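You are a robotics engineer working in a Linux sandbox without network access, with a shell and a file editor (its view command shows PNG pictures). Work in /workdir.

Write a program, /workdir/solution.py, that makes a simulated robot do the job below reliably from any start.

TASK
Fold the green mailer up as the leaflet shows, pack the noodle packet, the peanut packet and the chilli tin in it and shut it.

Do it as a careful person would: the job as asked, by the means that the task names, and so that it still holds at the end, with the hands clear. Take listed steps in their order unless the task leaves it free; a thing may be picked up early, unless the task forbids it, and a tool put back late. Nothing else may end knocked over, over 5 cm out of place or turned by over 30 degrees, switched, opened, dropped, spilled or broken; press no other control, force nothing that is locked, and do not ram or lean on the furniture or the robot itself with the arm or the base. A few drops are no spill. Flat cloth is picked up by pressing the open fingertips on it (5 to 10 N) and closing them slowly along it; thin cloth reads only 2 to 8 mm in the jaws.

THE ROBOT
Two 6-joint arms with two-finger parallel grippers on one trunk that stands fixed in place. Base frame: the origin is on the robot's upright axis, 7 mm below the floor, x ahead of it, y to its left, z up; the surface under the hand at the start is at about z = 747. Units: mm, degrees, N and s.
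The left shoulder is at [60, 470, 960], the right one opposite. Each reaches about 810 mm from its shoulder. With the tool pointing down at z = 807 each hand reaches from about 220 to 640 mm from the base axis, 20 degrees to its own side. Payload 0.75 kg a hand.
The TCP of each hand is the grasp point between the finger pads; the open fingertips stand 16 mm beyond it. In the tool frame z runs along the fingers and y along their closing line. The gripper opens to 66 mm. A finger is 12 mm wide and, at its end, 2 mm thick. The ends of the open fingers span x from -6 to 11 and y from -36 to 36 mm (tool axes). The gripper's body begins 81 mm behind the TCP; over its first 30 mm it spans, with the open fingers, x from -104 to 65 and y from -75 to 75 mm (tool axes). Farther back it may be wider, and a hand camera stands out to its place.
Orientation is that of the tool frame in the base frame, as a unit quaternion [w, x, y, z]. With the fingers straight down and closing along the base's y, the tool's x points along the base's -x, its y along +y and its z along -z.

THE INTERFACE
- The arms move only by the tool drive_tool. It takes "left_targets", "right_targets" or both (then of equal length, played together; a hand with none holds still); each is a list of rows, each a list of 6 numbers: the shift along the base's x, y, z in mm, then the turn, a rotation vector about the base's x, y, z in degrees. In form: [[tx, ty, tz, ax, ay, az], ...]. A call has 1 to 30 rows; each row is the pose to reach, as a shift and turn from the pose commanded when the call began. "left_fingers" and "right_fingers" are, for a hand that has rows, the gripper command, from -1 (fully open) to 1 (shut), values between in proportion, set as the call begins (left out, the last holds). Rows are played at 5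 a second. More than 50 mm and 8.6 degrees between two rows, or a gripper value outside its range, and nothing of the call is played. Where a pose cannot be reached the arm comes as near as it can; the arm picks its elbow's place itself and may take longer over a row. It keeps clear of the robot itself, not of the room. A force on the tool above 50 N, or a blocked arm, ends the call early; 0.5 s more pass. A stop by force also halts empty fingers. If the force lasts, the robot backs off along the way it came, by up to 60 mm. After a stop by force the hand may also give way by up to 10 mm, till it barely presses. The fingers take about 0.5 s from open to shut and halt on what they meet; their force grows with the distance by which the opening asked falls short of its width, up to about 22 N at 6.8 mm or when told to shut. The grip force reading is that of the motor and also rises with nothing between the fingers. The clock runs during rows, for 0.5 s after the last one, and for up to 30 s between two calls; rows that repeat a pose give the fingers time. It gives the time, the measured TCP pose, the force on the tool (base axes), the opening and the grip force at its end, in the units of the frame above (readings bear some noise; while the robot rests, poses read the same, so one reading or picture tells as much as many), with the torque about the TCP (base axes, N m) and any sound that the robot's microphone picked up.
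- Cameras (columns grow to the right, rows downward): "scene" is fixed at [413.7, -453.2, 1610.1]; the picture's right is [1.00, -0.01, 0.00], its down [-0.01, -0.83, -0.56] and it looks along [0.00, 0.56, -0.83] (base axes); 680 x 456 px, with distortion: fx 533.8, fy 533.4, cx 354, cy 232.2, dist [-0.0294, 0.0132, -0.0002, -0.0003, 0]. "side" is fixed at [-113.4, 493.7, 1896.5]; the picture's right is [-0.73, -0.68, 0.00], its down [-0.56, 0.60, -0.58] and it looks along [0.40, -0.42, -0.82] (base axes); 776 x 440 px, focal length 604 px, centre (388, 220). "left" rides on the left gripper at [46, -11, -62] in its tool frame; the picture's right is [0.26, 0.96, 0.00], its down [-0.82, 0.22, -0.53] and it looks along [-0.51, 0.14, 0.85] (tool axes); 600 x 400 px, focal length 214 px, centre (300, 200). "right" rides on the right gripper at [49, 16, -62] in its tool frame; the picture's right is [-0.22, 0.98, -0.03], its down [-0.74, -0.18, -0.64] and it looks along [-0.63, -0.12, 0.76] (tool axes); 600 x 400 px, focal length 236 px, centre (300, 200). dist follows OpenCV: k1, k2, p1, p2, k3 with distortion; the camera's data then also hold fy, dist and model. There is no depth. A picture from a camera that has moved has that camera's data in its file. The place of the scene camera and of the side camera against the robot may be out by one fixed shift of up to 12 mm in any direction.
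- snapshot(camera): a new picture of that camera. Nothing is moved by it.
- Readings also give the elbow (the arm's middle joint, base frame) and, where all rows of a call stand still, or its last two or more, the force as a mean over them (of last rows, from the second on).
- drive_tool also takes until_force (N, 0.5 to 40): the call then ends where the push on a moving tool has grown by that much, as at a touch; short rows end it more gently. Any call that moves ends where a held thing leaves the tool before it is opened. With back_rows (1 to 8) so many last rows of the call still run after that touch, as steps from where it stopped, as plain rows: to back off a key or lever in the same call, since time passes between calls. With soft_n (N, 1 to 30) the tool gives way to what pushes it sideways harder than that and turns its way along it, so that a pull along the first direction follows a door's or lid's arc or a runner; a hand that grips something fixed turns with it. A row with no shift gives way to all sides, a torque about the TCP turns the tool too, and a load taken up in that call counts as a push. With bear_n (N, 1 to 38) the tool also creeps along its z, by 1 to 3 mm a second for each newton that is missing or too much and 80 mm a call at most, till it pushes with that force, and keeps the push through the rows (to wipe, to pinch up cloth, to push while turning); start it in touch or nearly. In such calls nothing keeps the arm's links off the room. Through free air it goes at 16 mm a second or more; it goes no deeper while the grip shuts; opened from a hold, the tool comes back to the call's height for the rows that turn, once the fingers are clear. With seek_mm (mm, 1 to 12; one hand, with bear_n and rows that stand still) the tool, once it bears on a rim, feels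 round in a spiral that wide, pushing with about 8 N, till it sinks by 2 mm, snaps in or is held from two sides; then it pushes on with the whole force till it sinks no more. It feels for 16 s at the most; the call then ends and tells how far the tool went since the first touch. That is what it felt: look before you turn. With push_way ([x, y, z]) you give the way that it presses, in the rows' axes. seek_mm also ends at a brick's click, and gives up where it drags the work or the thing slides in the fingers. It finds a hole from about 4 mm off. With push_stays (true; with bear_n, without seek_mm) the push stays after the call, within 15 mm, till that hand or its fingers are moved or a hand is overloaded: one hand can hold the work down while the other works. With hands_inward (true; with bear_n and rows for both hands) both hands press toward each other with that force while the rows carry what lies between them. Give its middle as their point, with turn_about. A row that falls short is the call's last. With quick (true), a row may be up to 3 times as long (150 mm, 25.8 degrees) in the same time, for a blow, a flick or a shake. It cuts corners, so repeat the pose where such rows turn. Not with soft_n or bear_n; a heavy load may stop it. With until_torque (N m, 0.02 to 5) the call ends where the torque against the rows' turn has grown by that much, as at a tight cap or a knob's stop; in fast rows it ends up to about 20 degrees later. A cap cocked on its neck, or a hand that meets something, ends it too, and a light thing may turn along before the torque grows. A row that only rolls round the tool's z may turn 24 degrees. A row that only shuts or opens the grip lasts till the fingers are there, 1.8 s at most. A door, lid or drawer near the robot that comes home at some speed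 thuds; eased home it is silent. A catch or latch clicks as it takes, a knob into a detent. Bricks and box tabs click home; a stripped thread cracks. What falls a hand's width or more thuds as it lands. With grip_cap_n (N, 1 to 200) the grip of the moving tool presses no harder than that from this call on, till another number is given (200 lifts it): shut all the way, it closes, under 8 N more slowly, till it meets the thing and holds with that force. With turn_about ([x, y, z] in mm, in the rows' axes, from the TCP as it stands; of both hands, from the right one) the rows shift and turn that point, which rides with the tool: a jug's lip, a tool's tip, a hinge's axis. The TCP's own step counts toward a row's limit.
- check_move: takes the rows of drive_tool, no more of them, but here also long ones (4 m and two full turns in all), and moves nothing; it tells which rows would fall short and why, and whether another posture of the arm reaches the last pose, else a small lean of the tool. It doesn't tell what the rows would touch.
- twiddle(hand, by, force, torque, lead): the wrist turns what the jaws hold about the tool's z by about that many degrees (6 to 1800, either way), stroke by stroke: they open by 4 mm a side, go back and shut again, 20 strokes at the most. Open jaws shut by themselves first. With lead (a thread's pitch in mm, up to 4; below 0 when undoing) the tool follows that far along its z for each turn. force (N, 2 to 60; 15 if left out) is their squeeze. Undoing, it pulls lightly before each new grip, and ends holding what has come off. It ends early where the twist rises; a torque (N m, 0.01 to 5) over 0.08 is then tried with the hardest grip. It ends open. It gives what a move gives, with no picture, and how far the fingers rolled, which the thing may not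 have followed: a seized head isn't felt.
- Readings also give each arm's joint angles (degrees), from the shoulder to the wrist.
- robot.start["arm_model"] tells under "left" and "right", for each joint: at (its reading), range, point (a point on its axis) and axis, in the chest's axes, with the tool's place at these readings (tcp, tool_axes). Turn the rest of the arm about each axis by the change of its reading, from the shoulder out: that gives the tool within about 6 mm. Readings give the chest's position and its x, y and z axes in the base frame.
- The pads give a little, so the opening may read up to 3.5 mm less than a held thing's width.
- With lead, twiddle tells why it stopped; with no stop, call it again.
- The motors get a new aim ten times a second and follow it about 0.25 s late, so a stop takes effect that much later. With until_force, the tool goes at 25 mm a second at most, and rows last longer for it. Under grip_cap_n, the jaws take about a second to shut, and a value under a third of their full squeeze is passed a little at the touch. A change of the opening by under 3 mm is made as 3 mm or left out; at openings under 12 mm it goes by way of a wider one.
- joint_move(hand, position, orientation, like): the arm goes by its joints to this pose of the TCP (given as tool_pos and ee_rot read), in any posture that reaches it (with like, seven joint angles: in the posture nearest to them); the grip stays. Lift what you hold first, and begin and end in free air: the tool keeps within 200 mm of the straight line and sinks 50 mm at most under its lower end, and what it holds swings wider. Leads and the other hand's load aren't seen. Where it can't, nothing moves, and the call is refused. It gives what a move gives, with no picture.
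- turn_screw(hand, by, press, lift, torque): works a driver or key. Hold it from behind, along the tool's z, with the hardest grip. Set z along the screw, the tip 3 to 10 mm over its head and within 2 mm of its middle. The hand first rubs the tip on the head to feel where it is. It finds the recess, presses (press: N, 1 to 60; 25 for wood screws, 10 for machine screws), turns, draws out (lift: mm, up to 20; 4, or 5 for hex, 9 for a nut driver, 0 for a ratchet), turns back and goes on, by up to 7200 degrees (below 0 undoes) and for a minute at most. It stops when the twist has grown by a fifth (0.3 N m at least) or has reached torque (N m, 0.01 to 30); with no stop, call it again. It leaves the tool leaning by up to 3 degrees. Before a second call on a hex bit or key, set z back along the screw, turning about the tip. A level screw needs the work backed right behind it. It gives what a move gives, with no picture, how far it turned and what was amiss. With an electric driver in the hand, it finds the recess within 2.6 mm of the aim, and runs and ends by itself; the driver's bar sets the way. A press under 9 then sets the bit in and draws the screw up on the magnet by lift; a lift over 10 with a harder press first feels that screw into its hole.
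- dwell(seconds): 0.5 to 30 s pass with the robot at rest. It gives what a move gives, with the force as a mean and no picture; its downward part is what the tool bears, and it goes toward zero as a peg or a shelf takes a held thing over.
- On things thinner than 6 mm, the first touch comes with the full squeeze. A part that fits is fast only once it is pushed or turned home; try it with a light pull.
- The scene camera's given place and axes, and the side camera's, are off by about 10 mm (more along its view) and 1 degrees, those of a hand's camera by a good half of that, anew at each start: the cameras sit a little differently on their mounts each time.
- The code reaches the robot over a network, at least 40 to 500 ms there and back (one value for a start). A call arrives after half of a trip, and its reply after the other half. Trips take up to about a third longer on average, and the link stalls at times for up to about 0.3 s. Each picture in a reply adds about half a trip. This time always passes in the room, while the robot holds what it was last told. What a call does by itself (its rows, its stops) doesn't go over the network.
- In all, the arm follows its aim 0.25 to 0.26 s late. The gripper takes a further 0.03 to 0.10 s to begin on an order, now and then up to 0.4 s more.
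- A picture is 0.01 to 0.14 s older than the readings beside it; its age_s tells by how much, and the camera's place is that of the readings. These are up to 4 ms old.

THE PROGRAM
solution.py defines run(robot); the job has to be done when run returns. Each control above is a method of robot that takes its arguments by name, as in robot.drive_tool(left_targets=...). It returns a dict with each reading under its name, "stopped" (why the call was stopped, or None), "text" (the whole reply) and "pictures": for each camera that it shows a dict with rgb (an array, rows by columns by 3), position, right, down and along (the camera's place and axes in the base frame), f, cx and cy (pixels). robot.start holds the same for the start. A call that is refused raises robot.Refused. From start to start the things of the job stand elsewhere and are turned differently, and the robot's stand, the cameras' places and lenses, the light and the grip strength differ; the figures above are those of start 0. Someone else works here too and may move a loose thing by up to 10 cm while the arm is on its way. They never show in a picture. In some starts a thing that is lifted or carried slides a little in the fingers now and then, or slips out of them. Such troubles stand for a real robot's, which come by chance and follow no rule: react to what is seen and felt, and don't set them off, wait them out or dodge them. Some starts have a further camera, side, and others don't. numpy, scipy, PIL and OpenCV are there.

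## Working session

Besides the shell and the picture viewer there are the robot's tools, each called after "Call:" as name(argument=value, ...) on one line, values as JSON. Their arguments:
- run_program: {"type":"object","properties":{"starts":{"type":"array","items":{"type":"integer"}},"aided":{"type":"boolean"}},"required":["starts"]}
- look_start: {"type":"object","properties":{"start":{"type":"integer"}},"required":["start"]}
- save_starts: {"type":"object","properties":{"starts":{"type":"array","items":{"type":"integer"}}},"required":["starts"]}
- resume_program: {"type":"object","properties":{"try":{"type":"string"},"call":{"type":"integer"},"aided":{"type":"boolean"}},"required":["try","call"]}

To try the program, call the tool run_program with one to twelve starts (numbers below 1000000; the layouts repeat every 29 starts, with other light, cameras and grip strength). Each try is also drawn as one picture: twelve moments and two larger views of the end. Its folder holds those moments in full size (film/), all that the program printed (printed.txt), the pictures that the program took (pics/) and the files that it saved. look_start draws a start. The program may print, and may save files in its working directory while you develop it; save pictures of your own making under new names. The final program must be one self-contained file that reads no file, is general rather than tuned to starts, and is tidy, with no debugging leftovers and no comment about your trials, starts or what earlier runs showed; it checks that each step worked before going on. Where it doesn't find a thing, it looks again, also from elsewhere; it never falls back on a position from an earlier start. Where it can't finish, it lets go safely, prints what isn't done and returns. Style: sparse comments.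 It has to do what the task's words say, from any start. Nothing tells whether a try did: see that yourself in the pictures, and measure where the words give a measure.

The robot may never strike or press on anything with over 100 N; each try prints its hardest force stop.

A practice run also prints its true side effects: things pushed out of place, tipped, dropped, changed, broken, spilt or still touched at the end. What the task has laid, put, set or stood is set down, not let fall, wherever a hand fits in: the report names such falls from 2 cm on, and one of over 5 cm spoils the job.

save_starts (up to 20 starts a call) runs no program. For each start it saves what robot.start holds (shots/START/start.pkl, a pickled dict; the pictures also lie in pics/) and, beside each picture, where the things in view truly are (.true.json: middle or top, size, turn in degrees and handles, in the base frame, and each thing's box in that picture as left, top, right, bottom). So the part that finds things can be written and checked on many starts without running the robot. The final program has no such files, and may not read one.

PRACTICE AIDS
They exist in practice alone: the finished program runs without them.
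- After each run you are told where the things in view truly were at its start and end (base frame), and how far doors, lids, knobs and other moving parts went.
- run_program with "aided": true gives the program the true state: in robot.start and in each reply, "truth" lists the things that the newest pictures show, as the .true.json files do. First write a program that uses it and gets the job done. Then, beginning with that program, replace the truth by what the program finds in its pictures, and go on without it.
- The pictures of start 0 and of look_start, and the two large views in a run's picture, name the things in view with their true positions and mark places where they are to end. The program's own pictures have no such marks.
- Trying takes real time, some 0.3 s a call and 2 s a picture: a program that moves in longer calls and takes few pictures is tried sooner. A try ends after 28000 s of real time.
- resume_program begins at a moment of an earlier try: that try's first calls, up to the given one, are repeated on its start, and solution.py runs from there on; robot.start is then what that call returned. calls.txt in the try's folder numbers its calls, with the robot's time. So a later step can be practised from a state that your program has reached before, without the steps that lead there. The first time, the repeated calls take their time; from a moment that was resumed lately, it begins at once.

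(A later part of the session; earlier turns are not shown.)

```bash
cd /workdir && cat src/4_moves.py src/5_cell.py
```

```text
# ---------------------------------------------------------------- hand movements, in the mailer's frame

# Poses, the jaws' opening and force limit, the longest step, and the opening below which the card has slipped off.
Move = namedtuple("Move", "poses width cap step least", defaults=(None, None, 30, 0))


def crease_moment(angle, rest=0):
    return 5.07 * np.clip(angle - rest, 0, 0.38 * angle + 9)


def press_down(u, v, R, width, z=5.5):
    return [Move([touch((u, v, z + up), R) for up in (25, 12, 3, 3, 0)], width)]


def pinch_wall(side):
    s = SIGN[side]
    R = rot(V, -44) @ ori(-90 * s, 0, 90 * s)
    return [Move([touch((-35, 100 * s, 105), R), touch((-35, 90 * s, 85), R), touch((2, 90 * s, 45), R)], 30),
            Move([touch((2, 90 * s, 45), R)] * 4, 0)]


def free_edge(name, u, v, roll):
    """Poses with the outer fingertip against the cut edge of a panel, by the panel's angle."""
    _, pivot, way, _ = PANELS[name]

    def edge(angle, inward=0, down=0, out=2, up=0, tilt=7):
        point = pivot + rot(np.cross(way, Z), angle) @ ((u, v, 0) - pivot) + out * way + up * Z
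        return touch(point, ori(atan2(-way[1], -way[0]), tilt, roll), 33 * np.sign(roll), -inward * way - down * Z)
    return edge


def prise(edge, force, lift):
    """Sets a fingertip on the table, closes it softly against the edge and lifts that by friction."""
    return [
        Move([edge(0, out=4, up=up) for up in (40, 15, 8, 2.5)] + [edge(0, 0, down, 4) for down in (1, 3)], 66),
        Move([edge(0, 3, down) for down in (3, 2, 1, 1, 3, 6, 13, 22, 22, 22, 22, 22, 13, 5, 3, 2, 1)]
             + [edge(angle, 3) for angle in (0, 1, 2, 3, 3)], 22, 2),
        Move([edge(3, out=4)] * 3 + [edge(0, 0, down, 4) for down in (0, 1, 3)], 66),
        Move([edge(0, 3, down) for down in (3, 2, 1, 1, 3, 6, 6)], 22, 2, least=30),
        Move([edge(0, force + 1, down) for down in (4, 3, 2, 1)]
             + [edge(angle, force + 1) for angle in (0, 1, 2, 4)] + lift, 22, force, least=26)]


def fork(angle, r, v, rest=None, force=(0, 0, 0), up=0):
    """The lower finger lies under the lid, r from the back wall's crease."""
    wall = rot(-V, angle)
    point = HALF_U * U + wall @ [r, v, up - np.interp(angle, (0, 8, 85), (0.3, 8, 4))]
    R = ori(*(np.interp(angle, (10, 85, 115), k) for k in ((82, 95, 97), (60, 68, 68), (-90, -15, 12))))
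    return touch(point, R, -33, force if rest is None else wall[:, 2] * crease_moment(angle, rest) / 85)


def fork_lid(now, top):
    """Lifts lid and back wall; while they lie flat, the way under them leads through a prised-up wing."""
    if now < 12:
        now, edge = 0, free_edge("right wing", 187, -136.1, -90)
        entry = prise(edge, 2, [edge(a, 3, up=min(0.6 * a, 7)) for a in (*range(6, 28, 3), 27, 27, 27)]) + [
            Move([edge(24, up=5), edge(10, out=12, up=3)], 66),
            Move([fork(0, 100, -150, up=8), fork(0, 100, -146, force=(0, 0, -2))], step=12),
            Move([fork(0, 95, -120, force=(0, 0, -2)), fork(0, 90, -76, force=(0, 2, -1))], step=5)]
    else:
        entry = [Move([fork(now - 4, 86, -170), fork(now - 4, 86, -73)], 66, step=20)]
    rest = 0.61 * (top - 16)
    return entry + [
        Move([fork(a, 90 - a / 10, a / 12 - 76, now) for a in [*np.arange(now + 6, top, 6.8)] + [top] * 8]),
        Move([fork(a, 80, -68, rest) for a in np.linspace(top - 10, rest - 5, 6)] + [fork(rest - 5, 80, -170)])]


def poke(angle, rest=180, extra=0, r=None, v=None):
    """The shut fingertips push on the outside of the lid or the back wall."""
    r = r or np.interp(angle, (30, 118, 152), (102, 68, 56))
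    v = v or np.interp(angle, (36, 118), (-76, -60))
    wall = rot(-V, angle)
    R = ori(np.interp(angle, (40, 80, 150), (128, 130, 105)), np.interp(angle, (40, 120, 160), (72, 70, 55)), -90)
    return touch(HALF_U * U + wall @ [r, v, -6], R, 0, wall[:, 2] * (crease_moment(angle, rest) / r + extra))


def overbend_back(now):
    back = [poke(a, 82, r=np.interp(a, (80, 152), (48, 56))) for a in np.linspace(146, 72, 10)]
    return [Move([poke(now - 5, v=-170)] * 3 + [poke(now - 5)], 0),
            Move([poke(a, now) for a in np.arange(now, 133, 6)]),
            Move([poke(a, 30, (a - 135) / 2) for a in np.repeat((138, 146, 152), 6)]),
            Move(back + [poke(62, r=50, v=-200)])]


def raise_front():
    edge = free_edge("front", -119.4, 30, 90)

    def rim(angle):
        R = ori(0, np.interp(angle, (36, 60, 78), (17.4, 19, 16)), 90)
        depth = np.interp(angle, (36, 50, 60, 70), (0, 4, 10, 17))
        return touch(rot(V, angle) @ [-WALL, 30, -1.6] - HALF_U * U + depth * R[:, 2], R, 31, 5 * U)

    def face(angle, share=1.0, up=0):
        wall, R = rot(V, angle), ori(0, np.interp(angle, (75, 140), (16, 24)), 90)
        return touch(wall @ [-45, 30, -2] - HALF_U * U + up * Z, R, 17, wall[:, 2] * share * crease_moment(angle) / 45)

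    lift = [edge(a, 5, tilt=7 + 0.4 * max(0, a - 10)) for a in (6, 8, 10, 12, 15, 18, 21, 24, 28, 32, 36)]
    return prise(edge, 4, lift) + [
        Move([rim(a) for a in np.linspace(40, 64, 6)]),
        Move([face(a) for a in [*np.linspace(74, 134, 10)] + [141] * 12], 34),
        Move([face(a, a / 70 - 1) for a in np.linspace(134, 70, 8)] + [face(66, 0, 50)])]


def fold_ear(side, end, wall, top):
    """Sweeps an ear inward; `end` is 1 at the back wall and -1 at the front wall."""
    s = SIGN[side]

    def ear(angle):
        inward, lean = 38 * sin(angle) - 5 * cos(angle), wall + np.interp(angle, (20, 110), (0, 6))
        azimuth, roll = (np.interp(angle, (30, 100), k) for k in (((92, 68), (-8, 0)) if end > 0 else ((94, 90), (8, 12))))
        return touch((end * (HALF_U + 14 * cos(lean) - inward * sin(lean)), s * (90 + 38 * cos(angle) + 5 * sin(angle)),
                      max(9, 14 * sin(lean) + inward * cos(lean))), ori(-s * azimuth, 47, s * roll))

    def beside(pose):
        return touch((pose.p[0], 165 * s, pose.p[2] + 10), pose.R)

    first = ear(-18)
    near = beside(first) if end > 0 else touch((first.p[0] - 14, first.p[1], 80), first.R)
    return [Move([near, first], 0, step=22),
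            Move([ear(a) for a in [*range(-8, top, 10)] + [top] * 12]),
            Move([ear(a) for a in range(top - 15, 40, -15)] + [beside(ear(45))])]


def nip_ear(side, end):
    """Pinches an ear flat against its wall, so that it comes to rest square."""
    def jaws(v, inward):
        R = rot(V, 4 * end)
        return touch(end * HALF_U * U + R @ [-end * inward, SIGN[side] * v, 33], R @ ori(-90 * SIGN[side], 60, 0))
    return [Move([jaws(150, 10), jaws(68, 10)], 40, step=15),
            Move([jaws(68, k) for k in (8, 6, 4, 2, 2, 2, 2, 2, 2, 2)], 0, 12),
            Move([jaws(68, 6), jaws(68, 12), jaws(150, 12)], 44)]


def draw_ears():
    """Closes the jaws on top of both right ears, which pulls the front and back walls upright."""
    def jaws(z, down=0, v=-84):
        return touch((0, v, z), ori(90, 60, 0), 0, -down * Z)
    return [Move([jaws(85, v=-130), jaws(75), jaws(66), jaws(63, 2), jaws(62, 4)], 66)] + [
        Move([jaws(z, down)] * 3, width) for width, z, down in ((52, 60, 5), (40, 57, 5), (28, 54, 5), (18, 50, 8), (8, 46, 8))]


def side_hand(side, tilt, lean):
    return rot(V, -lean) @ ori(-90 * SIGN[side], tilt, 90 * SIGN[side])


def raise_side(side):
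    s = SIGN[side]
    edge = free_edge(side + " outer", 0, 224.6 * s, 90 * s)

    def under(angle, r, tilt, lean):
        return touch((0, s * (HALF_V + r * cos(angle)), r * sin(angle)), side_hand(side, tilt, lean), 23 * s)

    up = [(34, 111, 25, 0), (45, 107, 38, 0), (60, 106, 40, 0), (75, 106, 40, 5), (90, 106, 40, 10)]
    down = [(85, 110, 40, 10), (65, 116, 35, 10), (45, 120, 30, 10), (35, 145, 25, 10)]
    return prise(edge, 3, [edge(a, 4, tilt=7 + 0.6 * max(0, a - 6)) for a in (5, *range(6, 25, 2))]) + [
        Move([under(*k) for k in up + [(100, 106, 40, 10)] * 6], 46, step=12),
        Move([under(*k) for k in down], step=20)]


def inner_wall(outer, bend, r, out):
    """(v, z) of a point outside the inner wall, which is bent by `bend` against the outer one."""
    return sum(length * np.array([cos(a), sin(a)]) for length, a in (
        (HALF_V, 0), (WALL, outer), (6.9, outer + bend / 2), (r, outer + bend), (out, outer + bend - 90)))


def roll_over(side, bends, lean, r=42, down=0):
    """One finger backs the outer wall while the other leads the inner wall round."""
    poses = []
    for bend in bends + bends[-1:] * 2:
        v, z = inner_wall(90, bend, r, 1.6)
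        width, tilt = min(66, np.hypot(94.9 - v, z + r - WALL)), min(52, atan2(z + r - WALL, 94.9 - v))
        poses.append(touch((0, SIGN[side] * v, z), side_hand(side, tilt, lean), -SIGN[side] * width / 2, -down * Z))
    return Move(poses, width, step=12)


def begin_roll(side):
    def behind(width, *stages):
        return Move([touch(np.r_[0, inner_wall(outer, bend, r, 2.5) * [SIGN[side], 1]], side_hand(side, tilt, 15),
                           -SIGN[side] * width / 2) for outer, bend, r, tilt in stages], width, step=15)
    return [behind(30, (30, 0, 85, 25), (20, 0, 70, 50), (25, 8, 42, 50), (55, 10, 42, 52)),
            behind(66, (65, 12, 42, 52), (80, 16, 42, 52), (90, 25, 42, 52)),
            roll_over(side, [45, 65, 85], 15), roll_over(side, [100], 20), roll_over(side, [115], 26)]


def astride(side, down, tilt=0, lean=0):
    return touch((-3, 90.5 * SIGN[side], 27), side_hand(side, tilt - 2, 24 + lean), 0, -down * Z)


def finish_roll(side):
    return [roll_over(side, [bend], 27, 41, 2) for bend in (135, 150, 163)] + [Move([astride(side, 2)] * 5, 0)]


def seat_tabs(side):
    """Presses the pinched wall down, then rocks it both ways."""
    return [Move([astride(side, down) for down in (6, 12, 18, 24, 24, 24)]),
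            Move([astride(side, 24, tilt) for tilt in (4, 4, -4, -4, 0)]),
            Move([astride(side, 24, 0, lean) for lean in (6, 6, -2, -2, 0)]),
            Move([astride(side, down) for down in (30, 30, 30, 20, 10, 10)])]


def nip_wing(side):
    """Sweeps a wing of the upright lid inward and pinches it flat against the lid."""
    s = SIGN[side]

    def jaws(v, inward, z=129, azimuth=0):
        return touch((HALF_U + 2.2 - inward, s * v, z), ori(-s * (90 + azimuth), 75, 0))

    def wing(angle):
        inward = 41 * sin(angle) - 5 * cos(angle) + np.interp(angle, (0, 30, 60, 95), (0, 12, 10, 0))
        return jaws(82 + 41 * cos(angle) + 5 * sin(angle), inward, 122, np.interp(angle, (0, 50), (12, 0)))

    return [Move([jaws(165, -25, 122, 12)] * 2 + [wing(a) for a in (-25, *range(-10, 121, 10), 125, 125, 125)], 0, step=15),
            Move([wing(100), wing(70), jaws(130, 34), jaws(130, 10)], step=15),
            Move([jaws(130, 10)] * 2 + [jaws(55, 10)], 40, step=12),
            Move([jaws(55, k) for k in (8, 6, 4, 2, 2, 2, 2, 2, 2, 2)], 0),
            Move([jaws(55, 6), jaws(55, 12), jaws(140, 12)], 44)]


def on_tuck(lid, tuck, point):
    """A point given from the tuck's crease (outward, left, toward its end), and the tuck's axes."""
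    R = rot(-V, lid + tuck)
    return [HALF_U, 0, WALL] + rot(-V, lid) @ Z * LID + R @ point, R


def fold_tuck(now, top):
    def jaws(angle, v=-52, d=40):
        point, R = on_tuck(min(4, angle / 10) - 1, angle, [0, v, d])
        return touch(point, R @ ori(90, 72, -180))
    rest = 0.61 * (top - 15)
    return [Move([jaws(now, -130, 45), jaws(now)], 40), Move([jaws(now)] * 3, 0),
            Move([jaws(a) for a in [*np.arange(now, top, 7)] + [top] * 4 + [*np.arange(top - 7, rest, -7)]]),
            Move([jaws(rest), jaws(rest), jaws(rest, -150, 60)], 30)]


def shut_lid(tuck):
    """The front finger holds the tuck bent in while the rear one swings the lid down."""
    def front(lid, angle, gap=0, width=58):
        return touch(on_tuck(lid, angle, [1.6 + gap, 0, 39])[0], rot(V, 16) @ ori(90, 18, 0), width / 2)

    def rear(lid, tilt=None, down=0):
        R = rot(-V, lid - 28 if tilt is None else tilt) @ ori(90, np.interp(lid, (12, 50), (18, 0)), 0)
        return touch([HALF_U, 0, WALL] + rot(-V, lid) @ [1.6, 0, 75], R, -21, -down * Z)

    return [Move([front(0, tuck, 35), front(0, tuck, 15)], 58),
            Move([front(*k) for k in ((0, tuck), (5, 76), (10, 92), (12, 105), (12, 114))], step=10),
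            Move([front(12, 115, width=42)] * 3, 42),
            Move([rear(a) for a in (20, 30, 40, 50, 58, 68)], step=10),
            Move([rear(70, 25), rear(76, 10), rear(84, 0)], step=8),
            Move([rear(90, 0, down) for down in (0, 4, 8, 12, 12, 12)], step=6),
            Move([rear(84, -15), touch((-50, 0, 160), ori(90, 0, 0))], step=15)]


HOLD_BASE = press_down(12, 62, ori(-82, 38, 0), 55)
HOLD_FRONT = press_down(-48, 60, ori(-42, 42, 0), 66)
HOLD_EAR = press_down(-90, 116, ori(-70, 38, 0), 46)
HOLD_SIDE = press_down(0, 154, ori(-86, 40, 0), 66)
HOLD_MIDDLE = press_down(40, 0, ori(60, 0, 120), 66, 2)
HOLD_INSIDE = [Move([touch((-8, -30, 90), ori(60, 10, 120))], 50)] + press_down(-8, -30, ori(60, 10, 120), 50, 3)
# ---------------------------------------------------------------- looking and getting about

def key_poses(moves):
    """A few poses that stand for the moves, as arrays."""
    poses = [pose for move in moves for pose in move.poses]
    kept = poses[:1]
    for pose in poses:
        if norm(pose.p - kept[-1].p) > 20 or np.trace(pose.R.T @ kept[-1].R) < 2.98:
            kept += between(kept[-1], pose, 60, 16)
    return Pose(np.array([pose.p for pose in kept]), np.array([pose.R for pose in kept]))


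def ease(arm, p, R):
    """For each posture of the wrist, the joint path through the poses and its room to limits and gimbal lock."""
    q, room = arm.postures(p, R)
    jump = np.abs(np.diff(q, axis=1, prepend=q[:, :1])).max(-1)
    return q, np.min([room, 1.5 * np.abs(q[..., 4]) - 6, (70 - jump).clip(-10)], 0).min(-1)


class Cell(Body):
    """The robot with what it has seen on the table."""

    def __init__(self, robot):
        super().__init__(robot)
        self.cameras = {name: Camera(self.arms.get(name)) for name in robot.start["pictures"]}
        self.fixed = [name for name in self.cameras if name not in self.arms]
        self.mailer = None
        self.table = None
        self.blocks = {"platform": PLATFORM}
        self.margin = 45
        self.rng = np.random.default_rng(0)

    def view(self, name):
        return View(self.cameras[name], self.robot.snapshot(camera=name)["pictures"][name])

    def gauge(self, side):
        """A function of postures that gives the arm's balls and their gaps to each kind of obstacle."""
        arm, other = self.arms[side], self.arms[OTHER[side]]
        card, (others, sizes) = cKDTree(self.mailer.cloud()), other.balls(other.q)

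        def gaps(q, width=None):
            middles, radii = arm.balls(q, width)
            apart = (cdist(middles.reshape(-1, 3), others) - sizes).min(1).reshape(middles.shape[:-1])
            distances = [middles[..., 2] - self.mailer["z"] - CLUTTER, apart,
                         card.query(middles, distance_upper_bound=120)[0].clip(0, 120) - CARD]
            return middles, np.stack(distances + [b.distance(middles) for b in self.blocks.values()], -1) - radii[:, None]
        return gaps

    def route(self, side, goal, direct=True):
        """Postures that lead to the goal clear of everything; near either end its own gaps are enough."""
        arm, gaps = self.arms[side], self.gauge(side)
        ends = [gaps(q) for q in (arm.q, goal)]

        def free(q):
            middles, gap = gaps(q)
            need = np.min([g - 4 + 0.2 * norm(middles - m)[..., None] for m, g in ends], 0)
            return (gap >= np.minimum(need, self.margin)).all((1, 2))

        def clear(a, b):
            q = np.linspace(a, b, int(np.abs(b - a) @ [0.5, 0.5, 0.4, 0.2, 0.2, 0.1]) + 3)
            return free(q[2::5]).all() and free(q).all()

        if direct and clear(arm.q, goal):
            return [goal]
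        shares = self.rng.uniform(-0.6, 1.6, (400, 2)).clip(0, 1).repeat(3, 1)
        nodes = arm.q + shares * (goal - arm.q) + self.rng.normal(size=(400, 6)) * self.rng.uniform(3, 35, (400, 1))
        for q in (arm.q, goal):
            p, R, _ = arm.tip_at(q)
            away = self.rng.uniform(0, 1, (40, 3)) ** 2 @ [150 * Z, -120 * R[:, 2], 150 * SIGN[side] * Y]
            nodes = np.vstack([nodes, arm.postures(p + away, R)[0].reshape(-1, 6)])
        nodes = nodes.clip(arm.chain.low + 8, arm.chain.high - 8)
        tips = arm.chain.fk(nodes)[0]
        nodes = nodes[(tips[:, 0] > 120) & (tips[:, 0] < 720) & (tips[:, 2] < 1200) & (nodes[:, 2] < 160)]
        nodes = np.vstack([arm.q, goal, nodes[free(nodes)]])
        costs, passed = cdist(nodes, nodes) + 40, set()
        costs[0, 1] = costs[1, 0] = 0
        for _ in range(600):
            before, path = dijkstra(costs, indices=1, return_predecessors=True)[1], [0]
            if before[0] < 0:
                break
            while path[-1] != 1:
                a, b = path[-1], before[path[-1]]
                if (a, b) not in passed and not clear(nodes[a], nodes[b]):
                    costs[a, b] = costs[b, a] = 0
                    break
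                passed.add((a, b))
                path.append(b)
            else:
                return nodes[path[1:]]
        raise Stuck(f"the {side} arm has no free way")

    def travel(self, side, goal, tries=3):
        arm = self.arms[side]
        try:
            stops = list(self.route(side, goal, tries == 3))
            while stops:
                tips = arm.chain.fk(np.linspace(arm.q_aim, stops[0], 9))[0]
                if norm(tips - np.linspace(tips[0], tips[-1], 9)).max() > 130 or tips[:, 2].min() < tips[::8, 2].min() - 25:
                    stops.insert(0, (arm.q_aim + stops[0]) / 2)
                else:
                    self.swing(side, stops.pop(0))
        except Stuck:
            if tries == 1:
                raise
            self.travel(side, goal, tries - 1)

    def park(self, side):
        q = self.arms[side].postures(np.array([340, 440 * SIGN[side], 960]), ori(0, 0, 0))[0]
        self.travel(side, q[np.abs(q[:, 3]).argmin()])

    def viewpoints(self, view, target, heights, count=600):
        """Free postures in which a hand's camera has the target in the part of its picture beside the fingers."""
        arm = view.camera.arm
        tip = arm.tip_at(view.q)
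        at = target + np.c_[self.rng.uniform(-0.8, 0.8, (count, 2)), np.ones(count)] * self.rng.uniform(*heights, (count, 1))
        along = unit(target - at)
        right = unit(np.cross(self.rng.normal(size=(count, 3)), along))
        R = np.stack([right, np.cross(along, right), along], 2) @ rot(X, -14) @ view.R.T @ tip.R
        q, room = arm.postures(at + R @ tip.R.T @ (tip.p - view.p), R)
        q = q[(room > 10) & (R[:, 2, 2] < -0.35)]
        return q[self.gauge(arm.side)(q)[1].min((1, 2)) > self.margin]

    def telling_postures(self, view, count):
        """The postures whose pictures of the blank tell most about an arm's joint offsets."""
        arm = view.camera.arm
        middle = self.mailer.to_base(touch((50, 20 * SIGN[arm.side], 0), np.eye(3))).p
        postures = self.viewpoints(view, middle, (140, 300))
        p, R, points, axes = arm.chain.fk(postures + arm.offset)
        lens, own = (p + R @ arm.lens)[:, None], np.swapaxes(R, 1, 2)
        blank = np.broadcast_to(self.mailer.twists()[:4], (len(p), 4, 6))
        T = np.concatenate([twist(axes, points), slide(own), twist(own, lens), blank], 1)
        blur = (norm(lens - middle)[..., None] / 220) ** 1.5
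        J = np.concatenate([T[..., :3] / 0.003, (T[..., 3:] + np.cross(T[..., :3], lens)) / blur], 2)
        gains, known, chosen = J @ np.swapaxes(J, 1, 2), np.diag(np.r_[view.camera.spread, 9, 9, 9, 2] ** -2.0), []
        for _ in range(min(count, len(p))):
            worth = np.linalg.slogdet(known + gains)[1]
            worth[chosen] = -np.inf
            chosen.append(worth.argmax())
            known = known + gains[chosen[-1]]
        return list(postures[chosen])

    def first_sight(self, views):
        """Finds the blank, the leaflet and the board, and corrects the cameras roughly."""
        fixed = [view for view in views if not view.camera.arm]
        self.mailer = find_blank(fixed, TABLE) or find_blank(views, TABLE) or self.mailer
        if not self.mailer:
            raise Stuck("the mailer is not in sight")
        frames = self.mailer.frames()
        for view in views:
            def cover(offset):
                view.camera.fix[:6] = offset
                view.place()
                return view.cover(*frames)
            if view.camera.arm:
                cover(climb(cover, view.camera.fix[:6].copy(), [0, 0, 0, 4, 4, 4], 3))
        self.adjust(views, (20, 12, 8, 5, 3, 3))

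    def adjust(self, views, reaches):
        spread = np.r_[30, 30, 8, 5, np.zeros(len(STATE) - 4)]
        agree = fit(views, self.mailer, spread, reaches, self.cameras.values())[0]
        wide = [view for view in views if view.p[2] > self.mailer["z"] + 300]
        for name, find in (("leaflet", find_leaflet), ("board", find_board)):
            block = find(wide, self.mailer["z"] - CARD / 2)
            if block:
                self.blocks[name] = block
        return agree

    def calibrate(self):
        """Learns the errors of arms and cameras from pictures of the flat blank."""
        first = {name: View(self.cameras[name], data) for name, data in self.robot.start["pictures"].items()}
        views = list(first.values())
        self.first_sight(views)
        self.park("left")
        for _ in range(3):
            for side in ("right", "left"):
                arm, postures = self.arms[side], self.telling_postures(first[side], 8)
                while postures:
                    postures.sort(key=lambda q: norm(q - arm.q))
                    self.travel(side, postures.pop(0))
                    views.append(self.view(side))
                self.park(side)
            before = self.mailer.cloud()
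            last = self.look()
            if norm(self.mailer.cloud() - before).max() < 4:
                break
            views = last
        if np.median(self.adjust(views + last, (30, 20, 12, 8, 5, 3, 3))) < 60 or len(self.blocks) < 3:
            raise Stuck("the cameras do not show the table well enough")
        board = self.blocks["board"]
        self.table = np.vstack([self.mailer.cloud()[::5, :2], oblong(*2 * board.half[:2]) @ board.R[:2, :2].T + board.middle[:2]])
        self.margin = 22

    def look(self, *creases):
        """Finds the mailer again, and measures the named creases."""
        views = [self.view(name) for name in self.fixed]
        asked = [STATE.index(name) for name in creases]

        def cover(state):
            frames = Mailer(state).frames()
            return sum(view.cover(*frames) for view in views)

        def better(state, other, gain):
            return other if cover(other) > cover(state) + gain else state

        state, steps = self.mailer.state, np.zeros(len(STATE))
        steps[[0, 1, 3]] = 48, 48, 16
        state = better(state, climb(cover, state, steps, 4), 12)
        for k in asked:
            state = better(state, max((np.r_[state[:k], a, state[k + 1:]] for a in range(0, 121, 8)), key=cover), 2)
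        spread = np.r_[5, 5, 0.3, 3, np.where(np.abs(state[4:]) < 3, 0.7, 2.5)]
        spread[asked] = 8
        seen = Mailer(state)
        doubt = fit(views, seen, spread, (8, 5, 3, 3))[1]
        if (doubt[[0, 1, 3]] > [1.0, 1.0, 0.6]).any():
            fit(views + [self.view(side) for side in SIGN], seen, spread, (10, 6, 4, 3))
        kept = [0, 1, 3] + asked
        self.mailer.state[kept] = seen.state[kept]
        return views
```

```bash
cd /workdir && cat src/6_job.py; cat tools/build.py tools/dry.py tools/layouts.py
```

```text
# ---------------------------------------------------------------- the job

class Job(Cell):
    """One hand always holds the mailer while the other folds."""

    holder = None
    force = 0

    def act(self, side, move):
        """Plays one move, while a hand that presses the blank down leans against its push."""
        arm, other = self.arms[side], self.arms[OTHER[side]]
        poses, hold = [arm.aim()], other.aim()
        for pose in move.poses:
            poses += between(poses[-1], self.mailer.to_base(pose), move.step, 7)
        paths = {side: arm.follow(poses[1:])}
        if self.holder == other.side and other.width > 25:
            shares = [(-0.5 * pose.push[:3] * [1, 1, 0], pose.p - hold.p) for pose in poses[1:]]
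            paths[other.side] = [(other.q_aim, np.r_[f - self.force * Z, np.cross(lever, f) * Z]) for f, lever in shares]
        self.play(paths, {} if move.width is None else {side: move.width}, move.cap)
        if arm.width < move.least:
            raise Stuck("the card slipped off the fingertip")

    def approach(self, side, moves):
        """Goes to where the moves begin, with the wrist in the posture that suits them all."""
        arm = self.arms[side]
        q, room = ease(arm, *self.mailer.to_base(key_poses(moves))[:2])
        self.travel(side, q[np.argmax(np.minimum(room, 15) - norm(q[:, 0] - arm.q) / 100), 0])

    def perform(self, side, moves, later=()):
        self.approach(side, [*moves, *later])
        if not self.holder:
            self.look()
        for move in moves:
            self.act(side, move)

    def shift(self, side, ways, width=None, down=0):
        """Moves a hand from where it is, without turning it."""
        p, R, _ = self.mailer.from_base(self.arms[side].pose())
        self.act(side, Move([touch(p + way, R, 0, -k * Z) for way, k in zip(ways, np.resize(down, len(ways)))], width))

    def bear(self, side, force):
        self.shift(side, np.zeros((4, 3)), down=np.linspace(-self.arms[side].push[2], force, 5)[1:])

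    def let_go(self, side):
        arm = self.arms[side]
        self.bear(side, 0)
        if arm.width < 25:
            out = -62 * self.mailer.from_base(arm.pose()).R[:, 2]
            self.shift(side, [0 * Z, 0 * Z, out + 8 * Z, out + 25 * Z + 40 * SIGN[side] * V], 28)
        else:
            self.shift(side, [25 * Z])
        if self.holder == side:
            self.holder = None

    def hold(self, side, moves, force):
        """Takes hold of the mailer, and only then frees the other hand."""
        if self.holder == side:
            self.let_go(side)
        if moves:
            self.perform(side, moves)
        self.bear(side, force)
        if self.holder:
            self.let_go(self.holder)
        self.holder, self.force = side, force
        self.look()

    def best_place(self, tasks, side, grip):
        """The place to which a grip can slide the mailer that leaves the tasks most room, and its shortfall."""
        now, things = self.mailer.state[:4], [self.blocks["leaflet"], self.blocks["board"]]
        card = Mailer(np.r_[0, 0, 0, 0, self.mailer.state[4:]]).cloud()[::2]
        tasks = [(s, key_poses(moves), moves[0].width) for s, moves in tasks]

        def shortfall(place):
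            way = np.linspace(now, place, 7)
            turns, mailer = rot(Z, way[:, 3]), Mailer(place)
            gaps = [thing.distance(card @ np.swapaxes(turns, 1, 2) + way[:, None, :3]).min(1) for thing in things]
            short = [2 * (np.linspace(min(gap[0], 12), 12, 7) - gap).max() for gap in gaps]
            low = [PANELS["base"].outline @ turns[-1].T + place[:3]]
            hands = [(s, *mailer.to_base(keys)[:2], width, 14) for s, keys, width in tasks]
            for s, p, R, width, need in hands + [(side, turns @ grip.p + way[:, :3], turns @ grip.R, 40, 10)]:
                q, room = ease(self.arms[s], p, R)
                middles, radii = self.arms[s].balls(q[room.argmax()], width)
                low.append(middles[middles[..., 2] < place[2] + 10])
                short += [need - room.max()] + [need - (b.distance(middles) - radii).min() for b in self.blocks.values()]
            beyond = self.table - np.vstack(low)[:, None, :2]
            short.append((beyond[..., 0] + 0.15 * np.abs(beyond[..., 1])).min(1).max() - 5)
            return norm(np.clip(short, 0, None)) + norm((place - now) * [1, 1, 0, 3]) / 150

        places = [climb(lambda place: -shortfall(place), seed, [32, 32, 0, 10], 4)
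                  for seed in (now, *(np.array([390, -100, now[2], yaw]) for yaw in (-25, 0, 25)))]
        best = min(places, key=shortfall)
        return (now if shortfall(now) < shortfall(best) + 3 else best), shortfall(best)

    def make_room(self, *tasks):
        """Slides the mailer to where the hands can do the tasks."""
        if not self.holder:
            grips = [("left", HOLD_BASE), ("right", HOLD_MIDDLE), ("left", HOLD_SIDE)]
            shortfalls = [self.best_place(tasks, side, moves[-1].poses[-1])[1] for side, moves in grips]
            self.hold(*grips[np.argmin(shortfalls + np.arange(3) * 1.5)], 9)
        side, arm = self.holder, self.arms[self.holder]
        for _ in range(3):
            grip, now = self.mailer.from_base(arm.pose()), self.mailer.state[:4]
            place = self.best_place(tasks, side, grip)[0]
            if np.array_equal(place, now):
                return
            grip = touch(grip.p, grip.R, 0, -(9 if arm.width > 25 else 4) * Z)
            rows = int(norm((place - now) * [1, 1, 0, 3]) / 14) + 2
            way = [Mailer(k).to_base(grip) for k in (now, *np.linspace(now, place, rows))]
            self.act(side, Move([self.mailer.from_base(pose) for pose in way]))
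            self.mailer.state[:4] = place
            self.bear(side, self.force)
            self.look()

    def back_off(self, side):
        """Frees a hand after a mishap, and renews the other's hold."""
        self.shift(side, [-45 * self.mailer.from_base(self.arms[side].pose()).R[:, 2] + 10 * Z], 66)
        if self.holder:
            self.bear(self.holder, self.force)

    def crease(self, side, name, moves, expected, least):
        """Repeats moves, given by the crease's angle and the number of the attempt, till the crease stays folded."""
        for attempt in range(4):
            try:
                self.perform(side, moves(self.mailer[name], attempt))
                self.mailer[name] = expected
            except Stuck as mishap:
                print(f"folding the {name}: {mishap}")
                self.back_off(side)
            self.look(name)
            if self.mailer[name] >= least:
                return
        raise Stuck(f"the {name} does not stay folded")

    def raise_back_wall(self):
        mailer = self.mailer
        self.make_room(("left", HOLD_BASE), ("right", fork_lid(0, 68)))
        if self.holder == "left" and norm(mailer.from_base(self.arms["left"].pose()).p - HOLD_BASE[0].poses[-1].p) < 12:
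            self.force = 27
            self.bear("left", 27)
            self.look()
        else:
            self.hold("left", HOLD_BASE, 27)
        self.crease("right", "back", lambda now, _: fork_lid(now, 68), 32, 20)
        self.make_room(("left", HOLD_FRONT), ("right", fork_lid(32, 108)), ("left", HOLD_EAR), ("right", overbend_back(55)))
        self.hold("left", HOLD_FRONT, 27)
        self.crease("right", "back", lambda now, _: fork_lid(now, 108), 55, 42)
        self.hold("left", HOLD_EAR, 27)
        self.crease("right", "back", lambda now, _: overbend_back(now), 78, 66)

    def raise_front_wall(self):
        self.make_room(("left", HOLD_SIDE), ("right", raise_front()))
        self.hold("left", HOLD_SIDE, 27)
        self.crease("right", "front", lambda *_: raise_front(), 78, 66)

    def fold_ears(self):
        for side in ("right", "left"):
            if side == "right":
                self.make_room(*[(s, fold_ear(s, end, 78, 140)) for s in SIGN for end in (1, -1)], ("right", HOLD_INSIDE))
            else:
                self.hold("right", HOLD_INSIDE, 22)
            for wall, end in (("back", 1), ("front", -1)):
                self.crease(side, f"{side} {wall} ear", lambda *_: fold_ear(side, end, self.mailer[wall], 140), 72, 45)

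    def roll_side(self, side):
        """Rolls a side wall over the ears and presses it down till its tabs click."""
        mailer, rest = self.mailer, finish_roll(side) + seat_tabs(side)
        self.make_room((side, raise_side(side)), (side, begin_roll(side) + rest), *[("right", draw_ears())] * (side == "left"))
        self.crease(side, side + " outer", lambda *_: raise_side(side), 48, 25)
        self.perform(side, begin_roll(side), rest)
        mailer.fold(side, {"outer": 90, "top": 60, "inner": 55, "back ear": 90, "front ear": 90})
        if side == "left":
            self.let_go("right")
            self.perform("right", draw_ears())
            mailer["back"] = mailer["front"] = 88
        self.look()
        self.clicks = 0
        for move in rest:
            self.act(side, move)
            if self.clicks >= 2 and self.arms[side].width < 14:
                break
        else:
            raise Stuck(f"the tabs of the {side} wall did not click")
        mailer.fold(side, {"top": 81, "inner": 99})
        mailer["back"] = mailer["front"] = 89
        self.hold(side, None, 12)

    def close_sides(self):
        self.roll_side("left")
        self.shift("right", [(0, -16, 18), (0, -70, 24)])
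        self.make_room(*[("right", nip_ear("right", end)) for end in (1, -1)])
        for wall, end in (("back", 1), ("front", -1)):
            self.look()
            self.perform("right", nip_ear("right", end))
            self.mailer[f"right {wall} ear"] = 90
        self.roll_side("right")

    def pack(self):
        pass

    def fold_flaps(self):
        self.force = 20
        self.bear("right", 20)
        self.make_room(("left", nip_wing("left")), ("left", pinch_wall("left")))
        self.crease("left", "left wing", lambda *_: nip_wing("left"), 90, 65)
        self.hold("left", pinch_wall("left"), 16)
        self.make_room(("right", fold_tuck(0, 116)), ("right", nip_wing("right")))
        self.crease("right", "tuck", lambda now, _: fold_tuck(now, 116), 59, 40)
        self.crease("right", "right wing", lambda *_: nip_wing("right"), 90, 65)

    def shut(self):
        self.make_room(("right", shut_lid(59)))
        self.let_go("left")
        self.park("left")
        self.perform("right", shut_lid(self.mailer["tuck"]))
        self.mailer["lid"] = self.mailer["tuck"] = 90
        self.park("right")
        self.look("lid")

    def steps(self):
        return [("finding the things", self.calibrate), ("raising the back wall", self.raise_back_wall),
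                ("raising the front wall", self.raise_front_wall), ("folding the ears in", self.fold_ears),
                ("closing the side walls", self.close_sides), ("packing the goods", self.pack),
                ("folding the lid's flaps", self.fold_flaps), ("shutting the lid", self.shut)]


def run(robot):
    job = Job(robot)
    steps = job.steps()
    try:
        while steps:
            steps[0][1]()
            steps.pop(0)
    except Stuck as reason:
        print(f"Stopped: {reason}. Not done: {', '.join(name for name, _ in steps)}.")
import glob,sys
parts=[open(f).read().rstrip('\n') for f in sorted(glob.glob('/workdir/src/[0-9]*.py'))]
code='\n\n\n'.join(parts)+'\n'
open('/workdir/dev/prog.py','w').write(code)
if len(sys.argv)>1:
    tail='' if sys.argv[1]=='final' else '\n\n'+'\n'.join(sys.argv[2:])+'\n'+open('/workdir/dev/tail.py').read()
    open('/workdir/solution.py','w').write(code+tail)
"""kinematic dry run of the whole job on saved starts"""
import os;os.environ['OMP_NUM_THREADS']=os.environ['OPENBLAS_NUM_THREADS']='1'
import sys,pickle,time,traceback;sys.path[:0]=['/workdir/tools','/workdir/dev']
import prog
from prog import *
np.set_printoptions(precision=0,suppress=True,linewidth=200)
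class Mock:
    class Refused(Exception):pass
    def __init__(s,st):s.start=st
def why(s,tasks,lim=9):
    o=[]
    for i,(h,mv) in enumerate(tasks):
        a=s.arms[h];q,room=ease(a,*s.mailer.to_base(key_poses(mv))[:2]);q=q[room.argmax()];m,r=a.balls(q,mv[0].width)
        if room.max()<lim:
            L=np.minimum(q-a.chain.low,a.chain.high-q).min(0);o.append(f"{i}:{'sing' if 1.5*abs(q[:,4]).min()-6<=room.max()+.1 else 'j%d'%L.argmin() if L.min()<=room.max()+6 else 'far'}{room.max():.0f}")
        for k,b in s.blocks.items():
            g=(b.distance(m)-r).min()
            if g<lim:o.append(f'{i}:{k[:4]}{g:.0f}')
    for k in('leaflet','board'):
        g=s.blocks[k].distance(s.mailer.cloud()).min()
        if g<lim:o.append(f'card:{k[:4]}{g:.0f}')
    return ' '.join(o)
class Dry(Job):
    t=0;hops=0
    def swing(s,side,q,push=np.zeros(6)):
        a=s.arms[side];s.t+=1.2+np.abs(q-a.q).max()/100;s.hops+=1;a.q=q;a.rest()
    def play(s,paths,widths=None,cap=None):
        s.t+=len(s.rows(paths))*.2+.8;s.clicks+=2
        for h,p in paths.items():
            a=s.arms[h];a.q_aim,a.q_cmd,a.lead,a.push=a.commands(p)[-1];a.q=a.q_aim
        for h,w in (widths or {}).items():s.arms[h].width=58 if cap and cap<5 else max(w,9)
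    def look(s,*k):s.looks=getattr(s,'looks',0)+1;return []
    def calibrate(s):
        s.first_sight([View(s.cameras[n],d) for n,d in s.robot.start['pictures'].items()]);s.park('left');s.park('right')
        b=s.blocks['board'];s.table=np.vstack([s.mailer.cloud()[::5,:2],oblong(*2*b.half[:2])@b.R[:2,:2].T+b.middle[:2]]);s.margin=22
    def best_place(s,*a):
        r=super().best_place(*a);s.last=r;return r
    def make_room(s,*t):
        b=s.mailer.state[:4].copy();super().make_room(*t);m=s.mailer.state
        s.out.append((f"{s.holder[0]}{m[0]:.0f},{m[1]:.0f},{m[3]:.0f}" if (b!=m[:4]).any() else '-')+(f'!{s.last[1]:.0f}({why(s,t)})' if s.last[1]>6 else ''))
    def pack(s):pass
def one(n):
    j=Dry(Mock(pickle.load(open(f'/workdir/shots/{n}/start.pkl','rb'))));j.out=[];t0=time.time();prog.print=lambda *a:j.out.append('<'+str(a[0])[:70]+'>')
    try:
        for name,f in j.steps():f()
    except Stuck as e:j.out.append(f'STUCK {name}: {e}')
    return f"{n} "+' '.join(j.out)+f" | {j.t:.0f}s {j.hops}h cpu{time.time()-t0:.0f}"
if __name__=='__main__':
    from multiprocessing import Pool
    N=[int(a) for a in sys.argv[1:]] or range(29)
    for r in Pool(2).imap(one,N):print(r,flush=True)
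import sys,json,glob,pickle; sys.path.insert(0,'/workdir/dev')
from vis import *
def layout(n):
    T={}
    for f in glob.glob(f'/workdir/shots/{n}/pics/*.true.json'):
        d=json.load(open(f))
        for t in (d if isinstance(d,list) else [v for v in d.values() if isinstance(v,list)][0]):T[t['name']]=t
    return T
if __name__=='__main__':
    import geo
    ims=[];k=.24
    for n in range(29):
        T=layout(n);im=np.full((200,260,3),255,np.uint8)
        px=lambda p:np.round(np.c_[130-np.array(p)[...,1].ravel()*k,198-np.array(p)[...,0].ravel()*k]).astype(np.int32)
        cv2.rectangle(im,(0,int(198-183*k)),(258,200),(150,150,150),-1)
        if 'green mailer' in T:
            M=T['green mailer'];R=rot(np.eye(3)[2],M['yaw']+90)[:2,:2]
            for _,_,_,p in PANELS.values():cv2.polylines(im,[px(np.array(p)@R.T+M['centre'][:2])],True,(0,140,0))
        for nm,col in(('small goods board',(0,120,200)),('noodle packet',(0,0,0)),('peanut packet',(0,100,255)),('chilli tin',(0,0,255))):
            if nm in T:
                t=T[nm];R=rot(np.eye(3)[2],t['yaw'])[:2,:2];cv2.polylines(im,[px((np.array([[1,1],[1,-1],[-1,-1],[-1,1]])*t['size'][:2]/2)@R.T+t['centre'][:2])],True,col)
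        for y in(470,-470):
            for r in(606,745):cv2.circle(im,tuple(map(int,px([60,y])[0])),int(r*k),(255,170,170))
        cv2.putText(im,str(n),(3,14),0,.5,(0,0,0));cv2.rectangle(im,(0,0),(259,199),(0,0,0));ims.append(im)
    geo.sheet(ims,'/workdir/view/a.png',6)
    print(layout(0).keys(),layout(0)['noodle packet'])
```

```bash
cd /workdir && python3 tools/layouts.py && cat dev/lab.py | head -120; cat tools/montage.py
```

```text
dict_keys(['green mailer', 'noodle packet', 'green mailer inside', 'peanut packet', 'chilli tin', 'small goods board', 'green mailer front wall', 'green mailer left front ear', 'green mailer left inner wall', 'green mailer left outer wall', 'green mailer left wall top', 'green mailer right front ear', 'green mailer right outer wall', 'green mailer back wall', 'green mailer left back ear', 'green mailer right wall top']) {'name': 'noodle packet', 'centre': [299.0, 245.0, 764.0], 'size': [97.0, 43.0, 18.0], 'yaw': 94.0, 'tilt': 0, 'foot_top_z': [756.0, 773.0], 'box': [302, 64, 372, 113]}
import numpy as np,pickle,time
from motion import *
from vis import *
np.set_printoptions(precision=1,suppress=True,linewidth=200)
NAMES={'front wall':'front','back wall':'back','lid':'lid','tuck flap':'tuck'}
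for a,n in(('left','L'),('right','R')):
    for k,v in{'outer wall':'outer','wall top':'top','inner wall':'inner','front ear':'fear','back ear':'bear','lid wing':'wing'}.items():NAMES[a+' '+k]=v+n
def tstate(tr):
    A={};M=None
    for t in tr or []:
        if t['name']=='green mailer':M=t
        elif t['name'][13:] in NAMES and 'now' in t:A[NAMES[t['name'][13:]]]=t['now']
    return M,A
def lean(az,tilt):
    return rot(Z,az)@np.array([np.sin(np.radians(tilt)),0,-np.cos(np.radians(tilt))])
def ori(az,tilt,roll):
    """fingers point toward azimuth az, tilt from vertical. roll 0: block on the upper side, hand camera beneath, closing line level"""
    return rot(Z,az)@rot(Y,-tilt)@rot(Z,roll)@np.diag([-1.,1,-1])
class Lab(Body):
    show=''
    def __init__(s,robot,run='/workdir/runs/004_start0'):
        st,_=pickle.load(open(run+'/log.pkl','rb'))
        super().__init__(robot,{'arm_model':st['arm_model']})
        s.x=np.load(run+'/cal.npy');s.arms['left'].offset=s.x[4:10];s.arms['right'].offset=s.x[16:22]
        s.log=[];s.states={};s.n0=0;s.dy={'left':0,'right':0};s.locate();s.t0=time.time()
    def locate(s):
        M,_=tstate(s.reply.get('truth'));s.Rm=rot(Z,M['yaw']+90+s.x[3]);s.tm=np.array(M['centre'])+s.x[:3]
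    def P(s,u,v,z,R): return s.Rm@[u,v,z]+s.tm,s.Rm@R
    def take(s,r):
        super().take(r)
        ex={k:v for k,v in r.items() if not k.startswith(('left_','right_','chest','text','time','truth','pictures','stops so','stopped in')) and 'joints allow' not in k and v}
        if ex:print('  !',ex)
    def keep(s):
        s.states[s.robot._n-1+s.n0]={h:(a.q_cmd,a.q_aim,a.push,a.lead) for h,a in s.arms.items()},s.reply.get('truth');pickle.dump(s.states,open('states.pkl','wb'))
    def play(s,*a,**k):r=super().play(*a,**k);s.keep();return r
    def jump(s,*a,**k):super().jump(*a,**k);s.keep()
    def back_to(s,run,n):
        import glob
        S=pickle.load(open(glob.glob(f'/workdir/runs/{run}*/states.pkl')[0],'rb'));s.states={k:v for k,v in S.items() if k<=n};st,tr=S[max(s.states)];s.n0=n
        for h,v in st.items():
            a=s.arms[h];a.q_cmd,a.q_aim,a.push,a.lead=v
            if type(s.robot).__name__=='Mock':a.q_cmd=v[1]-a.sag(v[1]);s.robot.q[h]=a.q_cmd.copy();s.robot.qr[h]=v[1].copy();a.q=v[1].copy();s.reply['truth']=s.robot.r['truth']=tr
        s.locate()
    def rep(s,tag='',hs=SIDES):
        M,A=tstate(s.reply.get('truth'));o=f"{tag:8s} #{s.robot._n-1+s.n0}"
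        for h in hs:
            a=s.arms[h];d=s.dy[h];p,R=a.pose();pa,Ra,_=a.aim();p=p+R[:,1]*d;e=(p-pa-Ra[:,1]*d)@s.Rm;p=(p-s.tm)@s.Rm
            o+=f" {h[0]}{p} e{e} F{(a.force@s.Rm).round().astype(int)} L{(a.load(Y*s.dy[h])@s.Rm).round().astype(int)} w{a.width:.0f}"
        if M:o+=f" M{np.array(M['centre']).astype(int)} {M['yaw']:.0f}/{M['tilt']:.0f}"
        print(o,' '.join(f'{k}={v:.0f}' for k,v in sorted(A.items()) if abs(v)>.9 and k.startswith(s.show)))
    def snap(s,*cs):
        for c in cs:
            r=s.robot.snapshot(camera=c);s.log.append(('pic',c,r['pictures'][c],s.reply,r.get('truth')));s.reply={**s.reply,'truth':r.get('truth')}
    def save(s): pickle.dump((s.robot.start,s.log),open('log.pkl','wb'));print('real',round(time.time()-s.t0))
    def F(s,u,v,z,R,dy=0,dx=0,f=(0,0,0)):
        p,R=s.P(u,v,z,R);o=R[:,1]*dy+R[:,0]*dx;f=s.Rm@f;return p-o,R,np.r_[f,np.cross(o,f)]
    def ang(s,*names):
        A=tstate(s.reply.get('truth'))[1];return '/'.join(f"{A.get(n,np.nan):.0f}" for n in names)
    def rel(s,h,dy=0):
        M,_=tstate(s.reply.get('truth'));p,R=s.arms[h].pose()
        return (p+R[:,1]*dy-np.array(M['centre'])-s.x[:3])@rot(Z,M['yaw']+90+s.x[3])
c=lambda t:np.cos(np.radians(t));s=lambda t:np.sin(np.radians(t));tn=lambda t:np.tan(np.radians(t))
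U,V=X,Y
def T(tu,tv,closing):
    """fingers point down and toward +u by tu, toward +v by tv"""
    return frame(rot(X,tv)@rot(Y,-tu)@-Z,np.array(closing,float))
def wrench(pose,f,at=np.zeros(3)): return (pose[0],pose[1],np.r_[f,np.cross(pose[1]@at,f)])
def follow(b,h,steps,dy=0,f=0,chunk=2,every=0,fmax=25,grips=None,names=()):
    """steps: (point, R, normal) in the mailer frame"""
    a=b.arms[h];at=Y*dy;b.dy[h]=dy;out=[]
    for i in range(0,len(steps),chunk):
        part=steps[i:i+chunk]
        r=b.move({h:[b.F(*p,R,dy,f=f*np.array(n)) for p,R,n in part]},step=12,grips=grips);grips=None
        n=b.Rm@part[-1][2];pt=lambda pose:pose[0]+pose[1]@at
        soft=n@(pt(a.tip_at(a.q_aim+a.give(a.q_aim,wrench(a.aim(),n,at)[2])))-pt(a.aim()));e=n@(pt(a.aim())-pt(a.pose()))
        out.append(f"{b.ang(*names)}:{f+e/soft:.0f}N{e:+.0f}");f=float(np.clip(f+.8*e/soft,0,fmax))
        if r:break
    print('  ',' '.join(out));return f
def hold(b,h,u,v,R,w=50,f=26,z=5.5):
    b.move({h:[b.F(u,v,25,R),b.F(u,v,z+3,R)]},grips={h:w});b.move({h:[b.F(u,v,z,R,f=(0,0,-k)) for k in(0,f/4,f*.6,f)]});b.dy[h]=0;b.locate()
def up(b,h,d):
    p,R=b.arms[h].pose();b.move({h:[(p+b.Rm@np.array(k,float),R) for k in d]})
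def drag(b,h,x,y,yaw,f=9):
    p,R=b.arms[h].pose();b.locate();d=yaw-logm(b.Rm)[2];t=np.array([x,y,b.tm[2]])
    b.move({h:[wrench((b.tm+(t-b.tm)*k+rot(Z,d*k)@(p-b.tm),rot(Z,d*k)@R),-f*Z) for k in np.linspace(0,1,12)]})
    if type(b.robot).__name__=='Mock':M=tstate(b.reply['truth'])[0];M['centre'][:2]=x,y;M['yaw']=yaw-90
    b.locate()
def ready(b,h,poses,rise=0):
    a=b.arms[h];best=None
    q0,_=a.solve(*poses[0][:2]);flip=q0+a.offset;flip[[3,5]]-=180*np.sign(flip[[3,5]]);flip[4]*=-1
    for k,seed in enumerate((q0,flip-a.offset)):
        q=seed;room=99;pitch=99
        for p0,p1 in zip(poses[:1]+poses,poses):
            for p,R,_ in between(p0,p1,30,8):
                q1,r=a.solve(p,R,q);room=min(room,r,50-np.abs(q1-q).max());q=q1;pitch=min(pitch,abs(q[4]))
        if best is None or (best[0]<10 and room>best[0]):best=(room,seed,k,pitch)
    if best[0]<8 or best[3]<12:print('   ready',h,'room %.0f pitch %.0f'%(best[0],best[3]))
    if best[2] or np.abs(best[1]-a.q)[3:].max()>120:
        sg=1 if h=='left' else -1;qp,_=a.solve(np.array([350,440*sg,900.]),ori(0,0,0))
        for q in(a.q_aim,best[1]):
            q=np.r_[qp[:3],q[3:]];b.jump(h,a.tip_at(q),q)
    elif rise:
        p,R=a.pose();z=b.tm[2]+rise+60
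        if p[2]<z:b.jump(h,(np.r_[p[:2],z],R))
        b.jump(h,(np.r_[poses[0][0][:2],z],poses[0][1]),best[1])
    b.jump(h,poses[0],best[1])
def brace(b,h,f):
    p,R,w=b.arms[h].aim();return (p,R,np.r_[(b.Rm@np.array(f,float))[:2],w[2],0,0,0])
def mark(b,name):
    pickle.dump({h:(a.q_cmd,a.q_aim,a.push,a.lead) for h,a in b.arms.items()},open(f'mark_{name}.pkl','wb'));print('MARK',name,b.robot._n)
def resume(b,run,name):
    import glob
    for h,v in pickle.load(open(glob.glob(f'/workdir/runs/{run}*/mark_{name}.pkl')[0],'rb')).items():
        a=b.arms[h];a.q_cmd,a.q_aim,a.push,a.lead=v
        if type(b.robot).__name__=='Mock':b.robot.q[h]=v[0].copy();b.robot.qr[h]=v[1].copy();a.q=v[1].copy()
import sys,cv2,numpy as np
def montage(files,cols,scale,out,labels=None):
    ims=[]
    for i,f in enumerate(files):
        im=cv2.imread(f) if isinstance(f,str) else f
        im=cv2.resize(im,None,fx=scale,fy=scale,interpolation=cv2.INTER_AREA if scale<1 else cv2.INTER_CUBIC)
        lab=labels[i] if labels else (f[-28:] if isinstance(f,str) else str(i))
        cv2.putText(im,lab,(3,12),0,0.42,(0,0,0),3);cv2.putText(im,lab,(3,12),0,0.42,(0,255,255),1)
        ims.append(im)
    h=max(i.shape[0] for i in ims);w=max(i.shape[1] for i in ims)
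    rows=(len(ims)+cols-1)//cols
    M=np.zeros((rows*h,cols*w,3),np.uint8)
    for i,im in enumerate(ims):
        M[i//cols*h:i//cols*h+im.shape[0],i%cols*w:i%cols*w+im.shape[1]]=im
    cv2.imwrite(out,M)
if __name__=='__main__':
    montage(sys.argv[4:],int(sys.argv[2]),float(sys.argv[3]),sys.argv[1])
```

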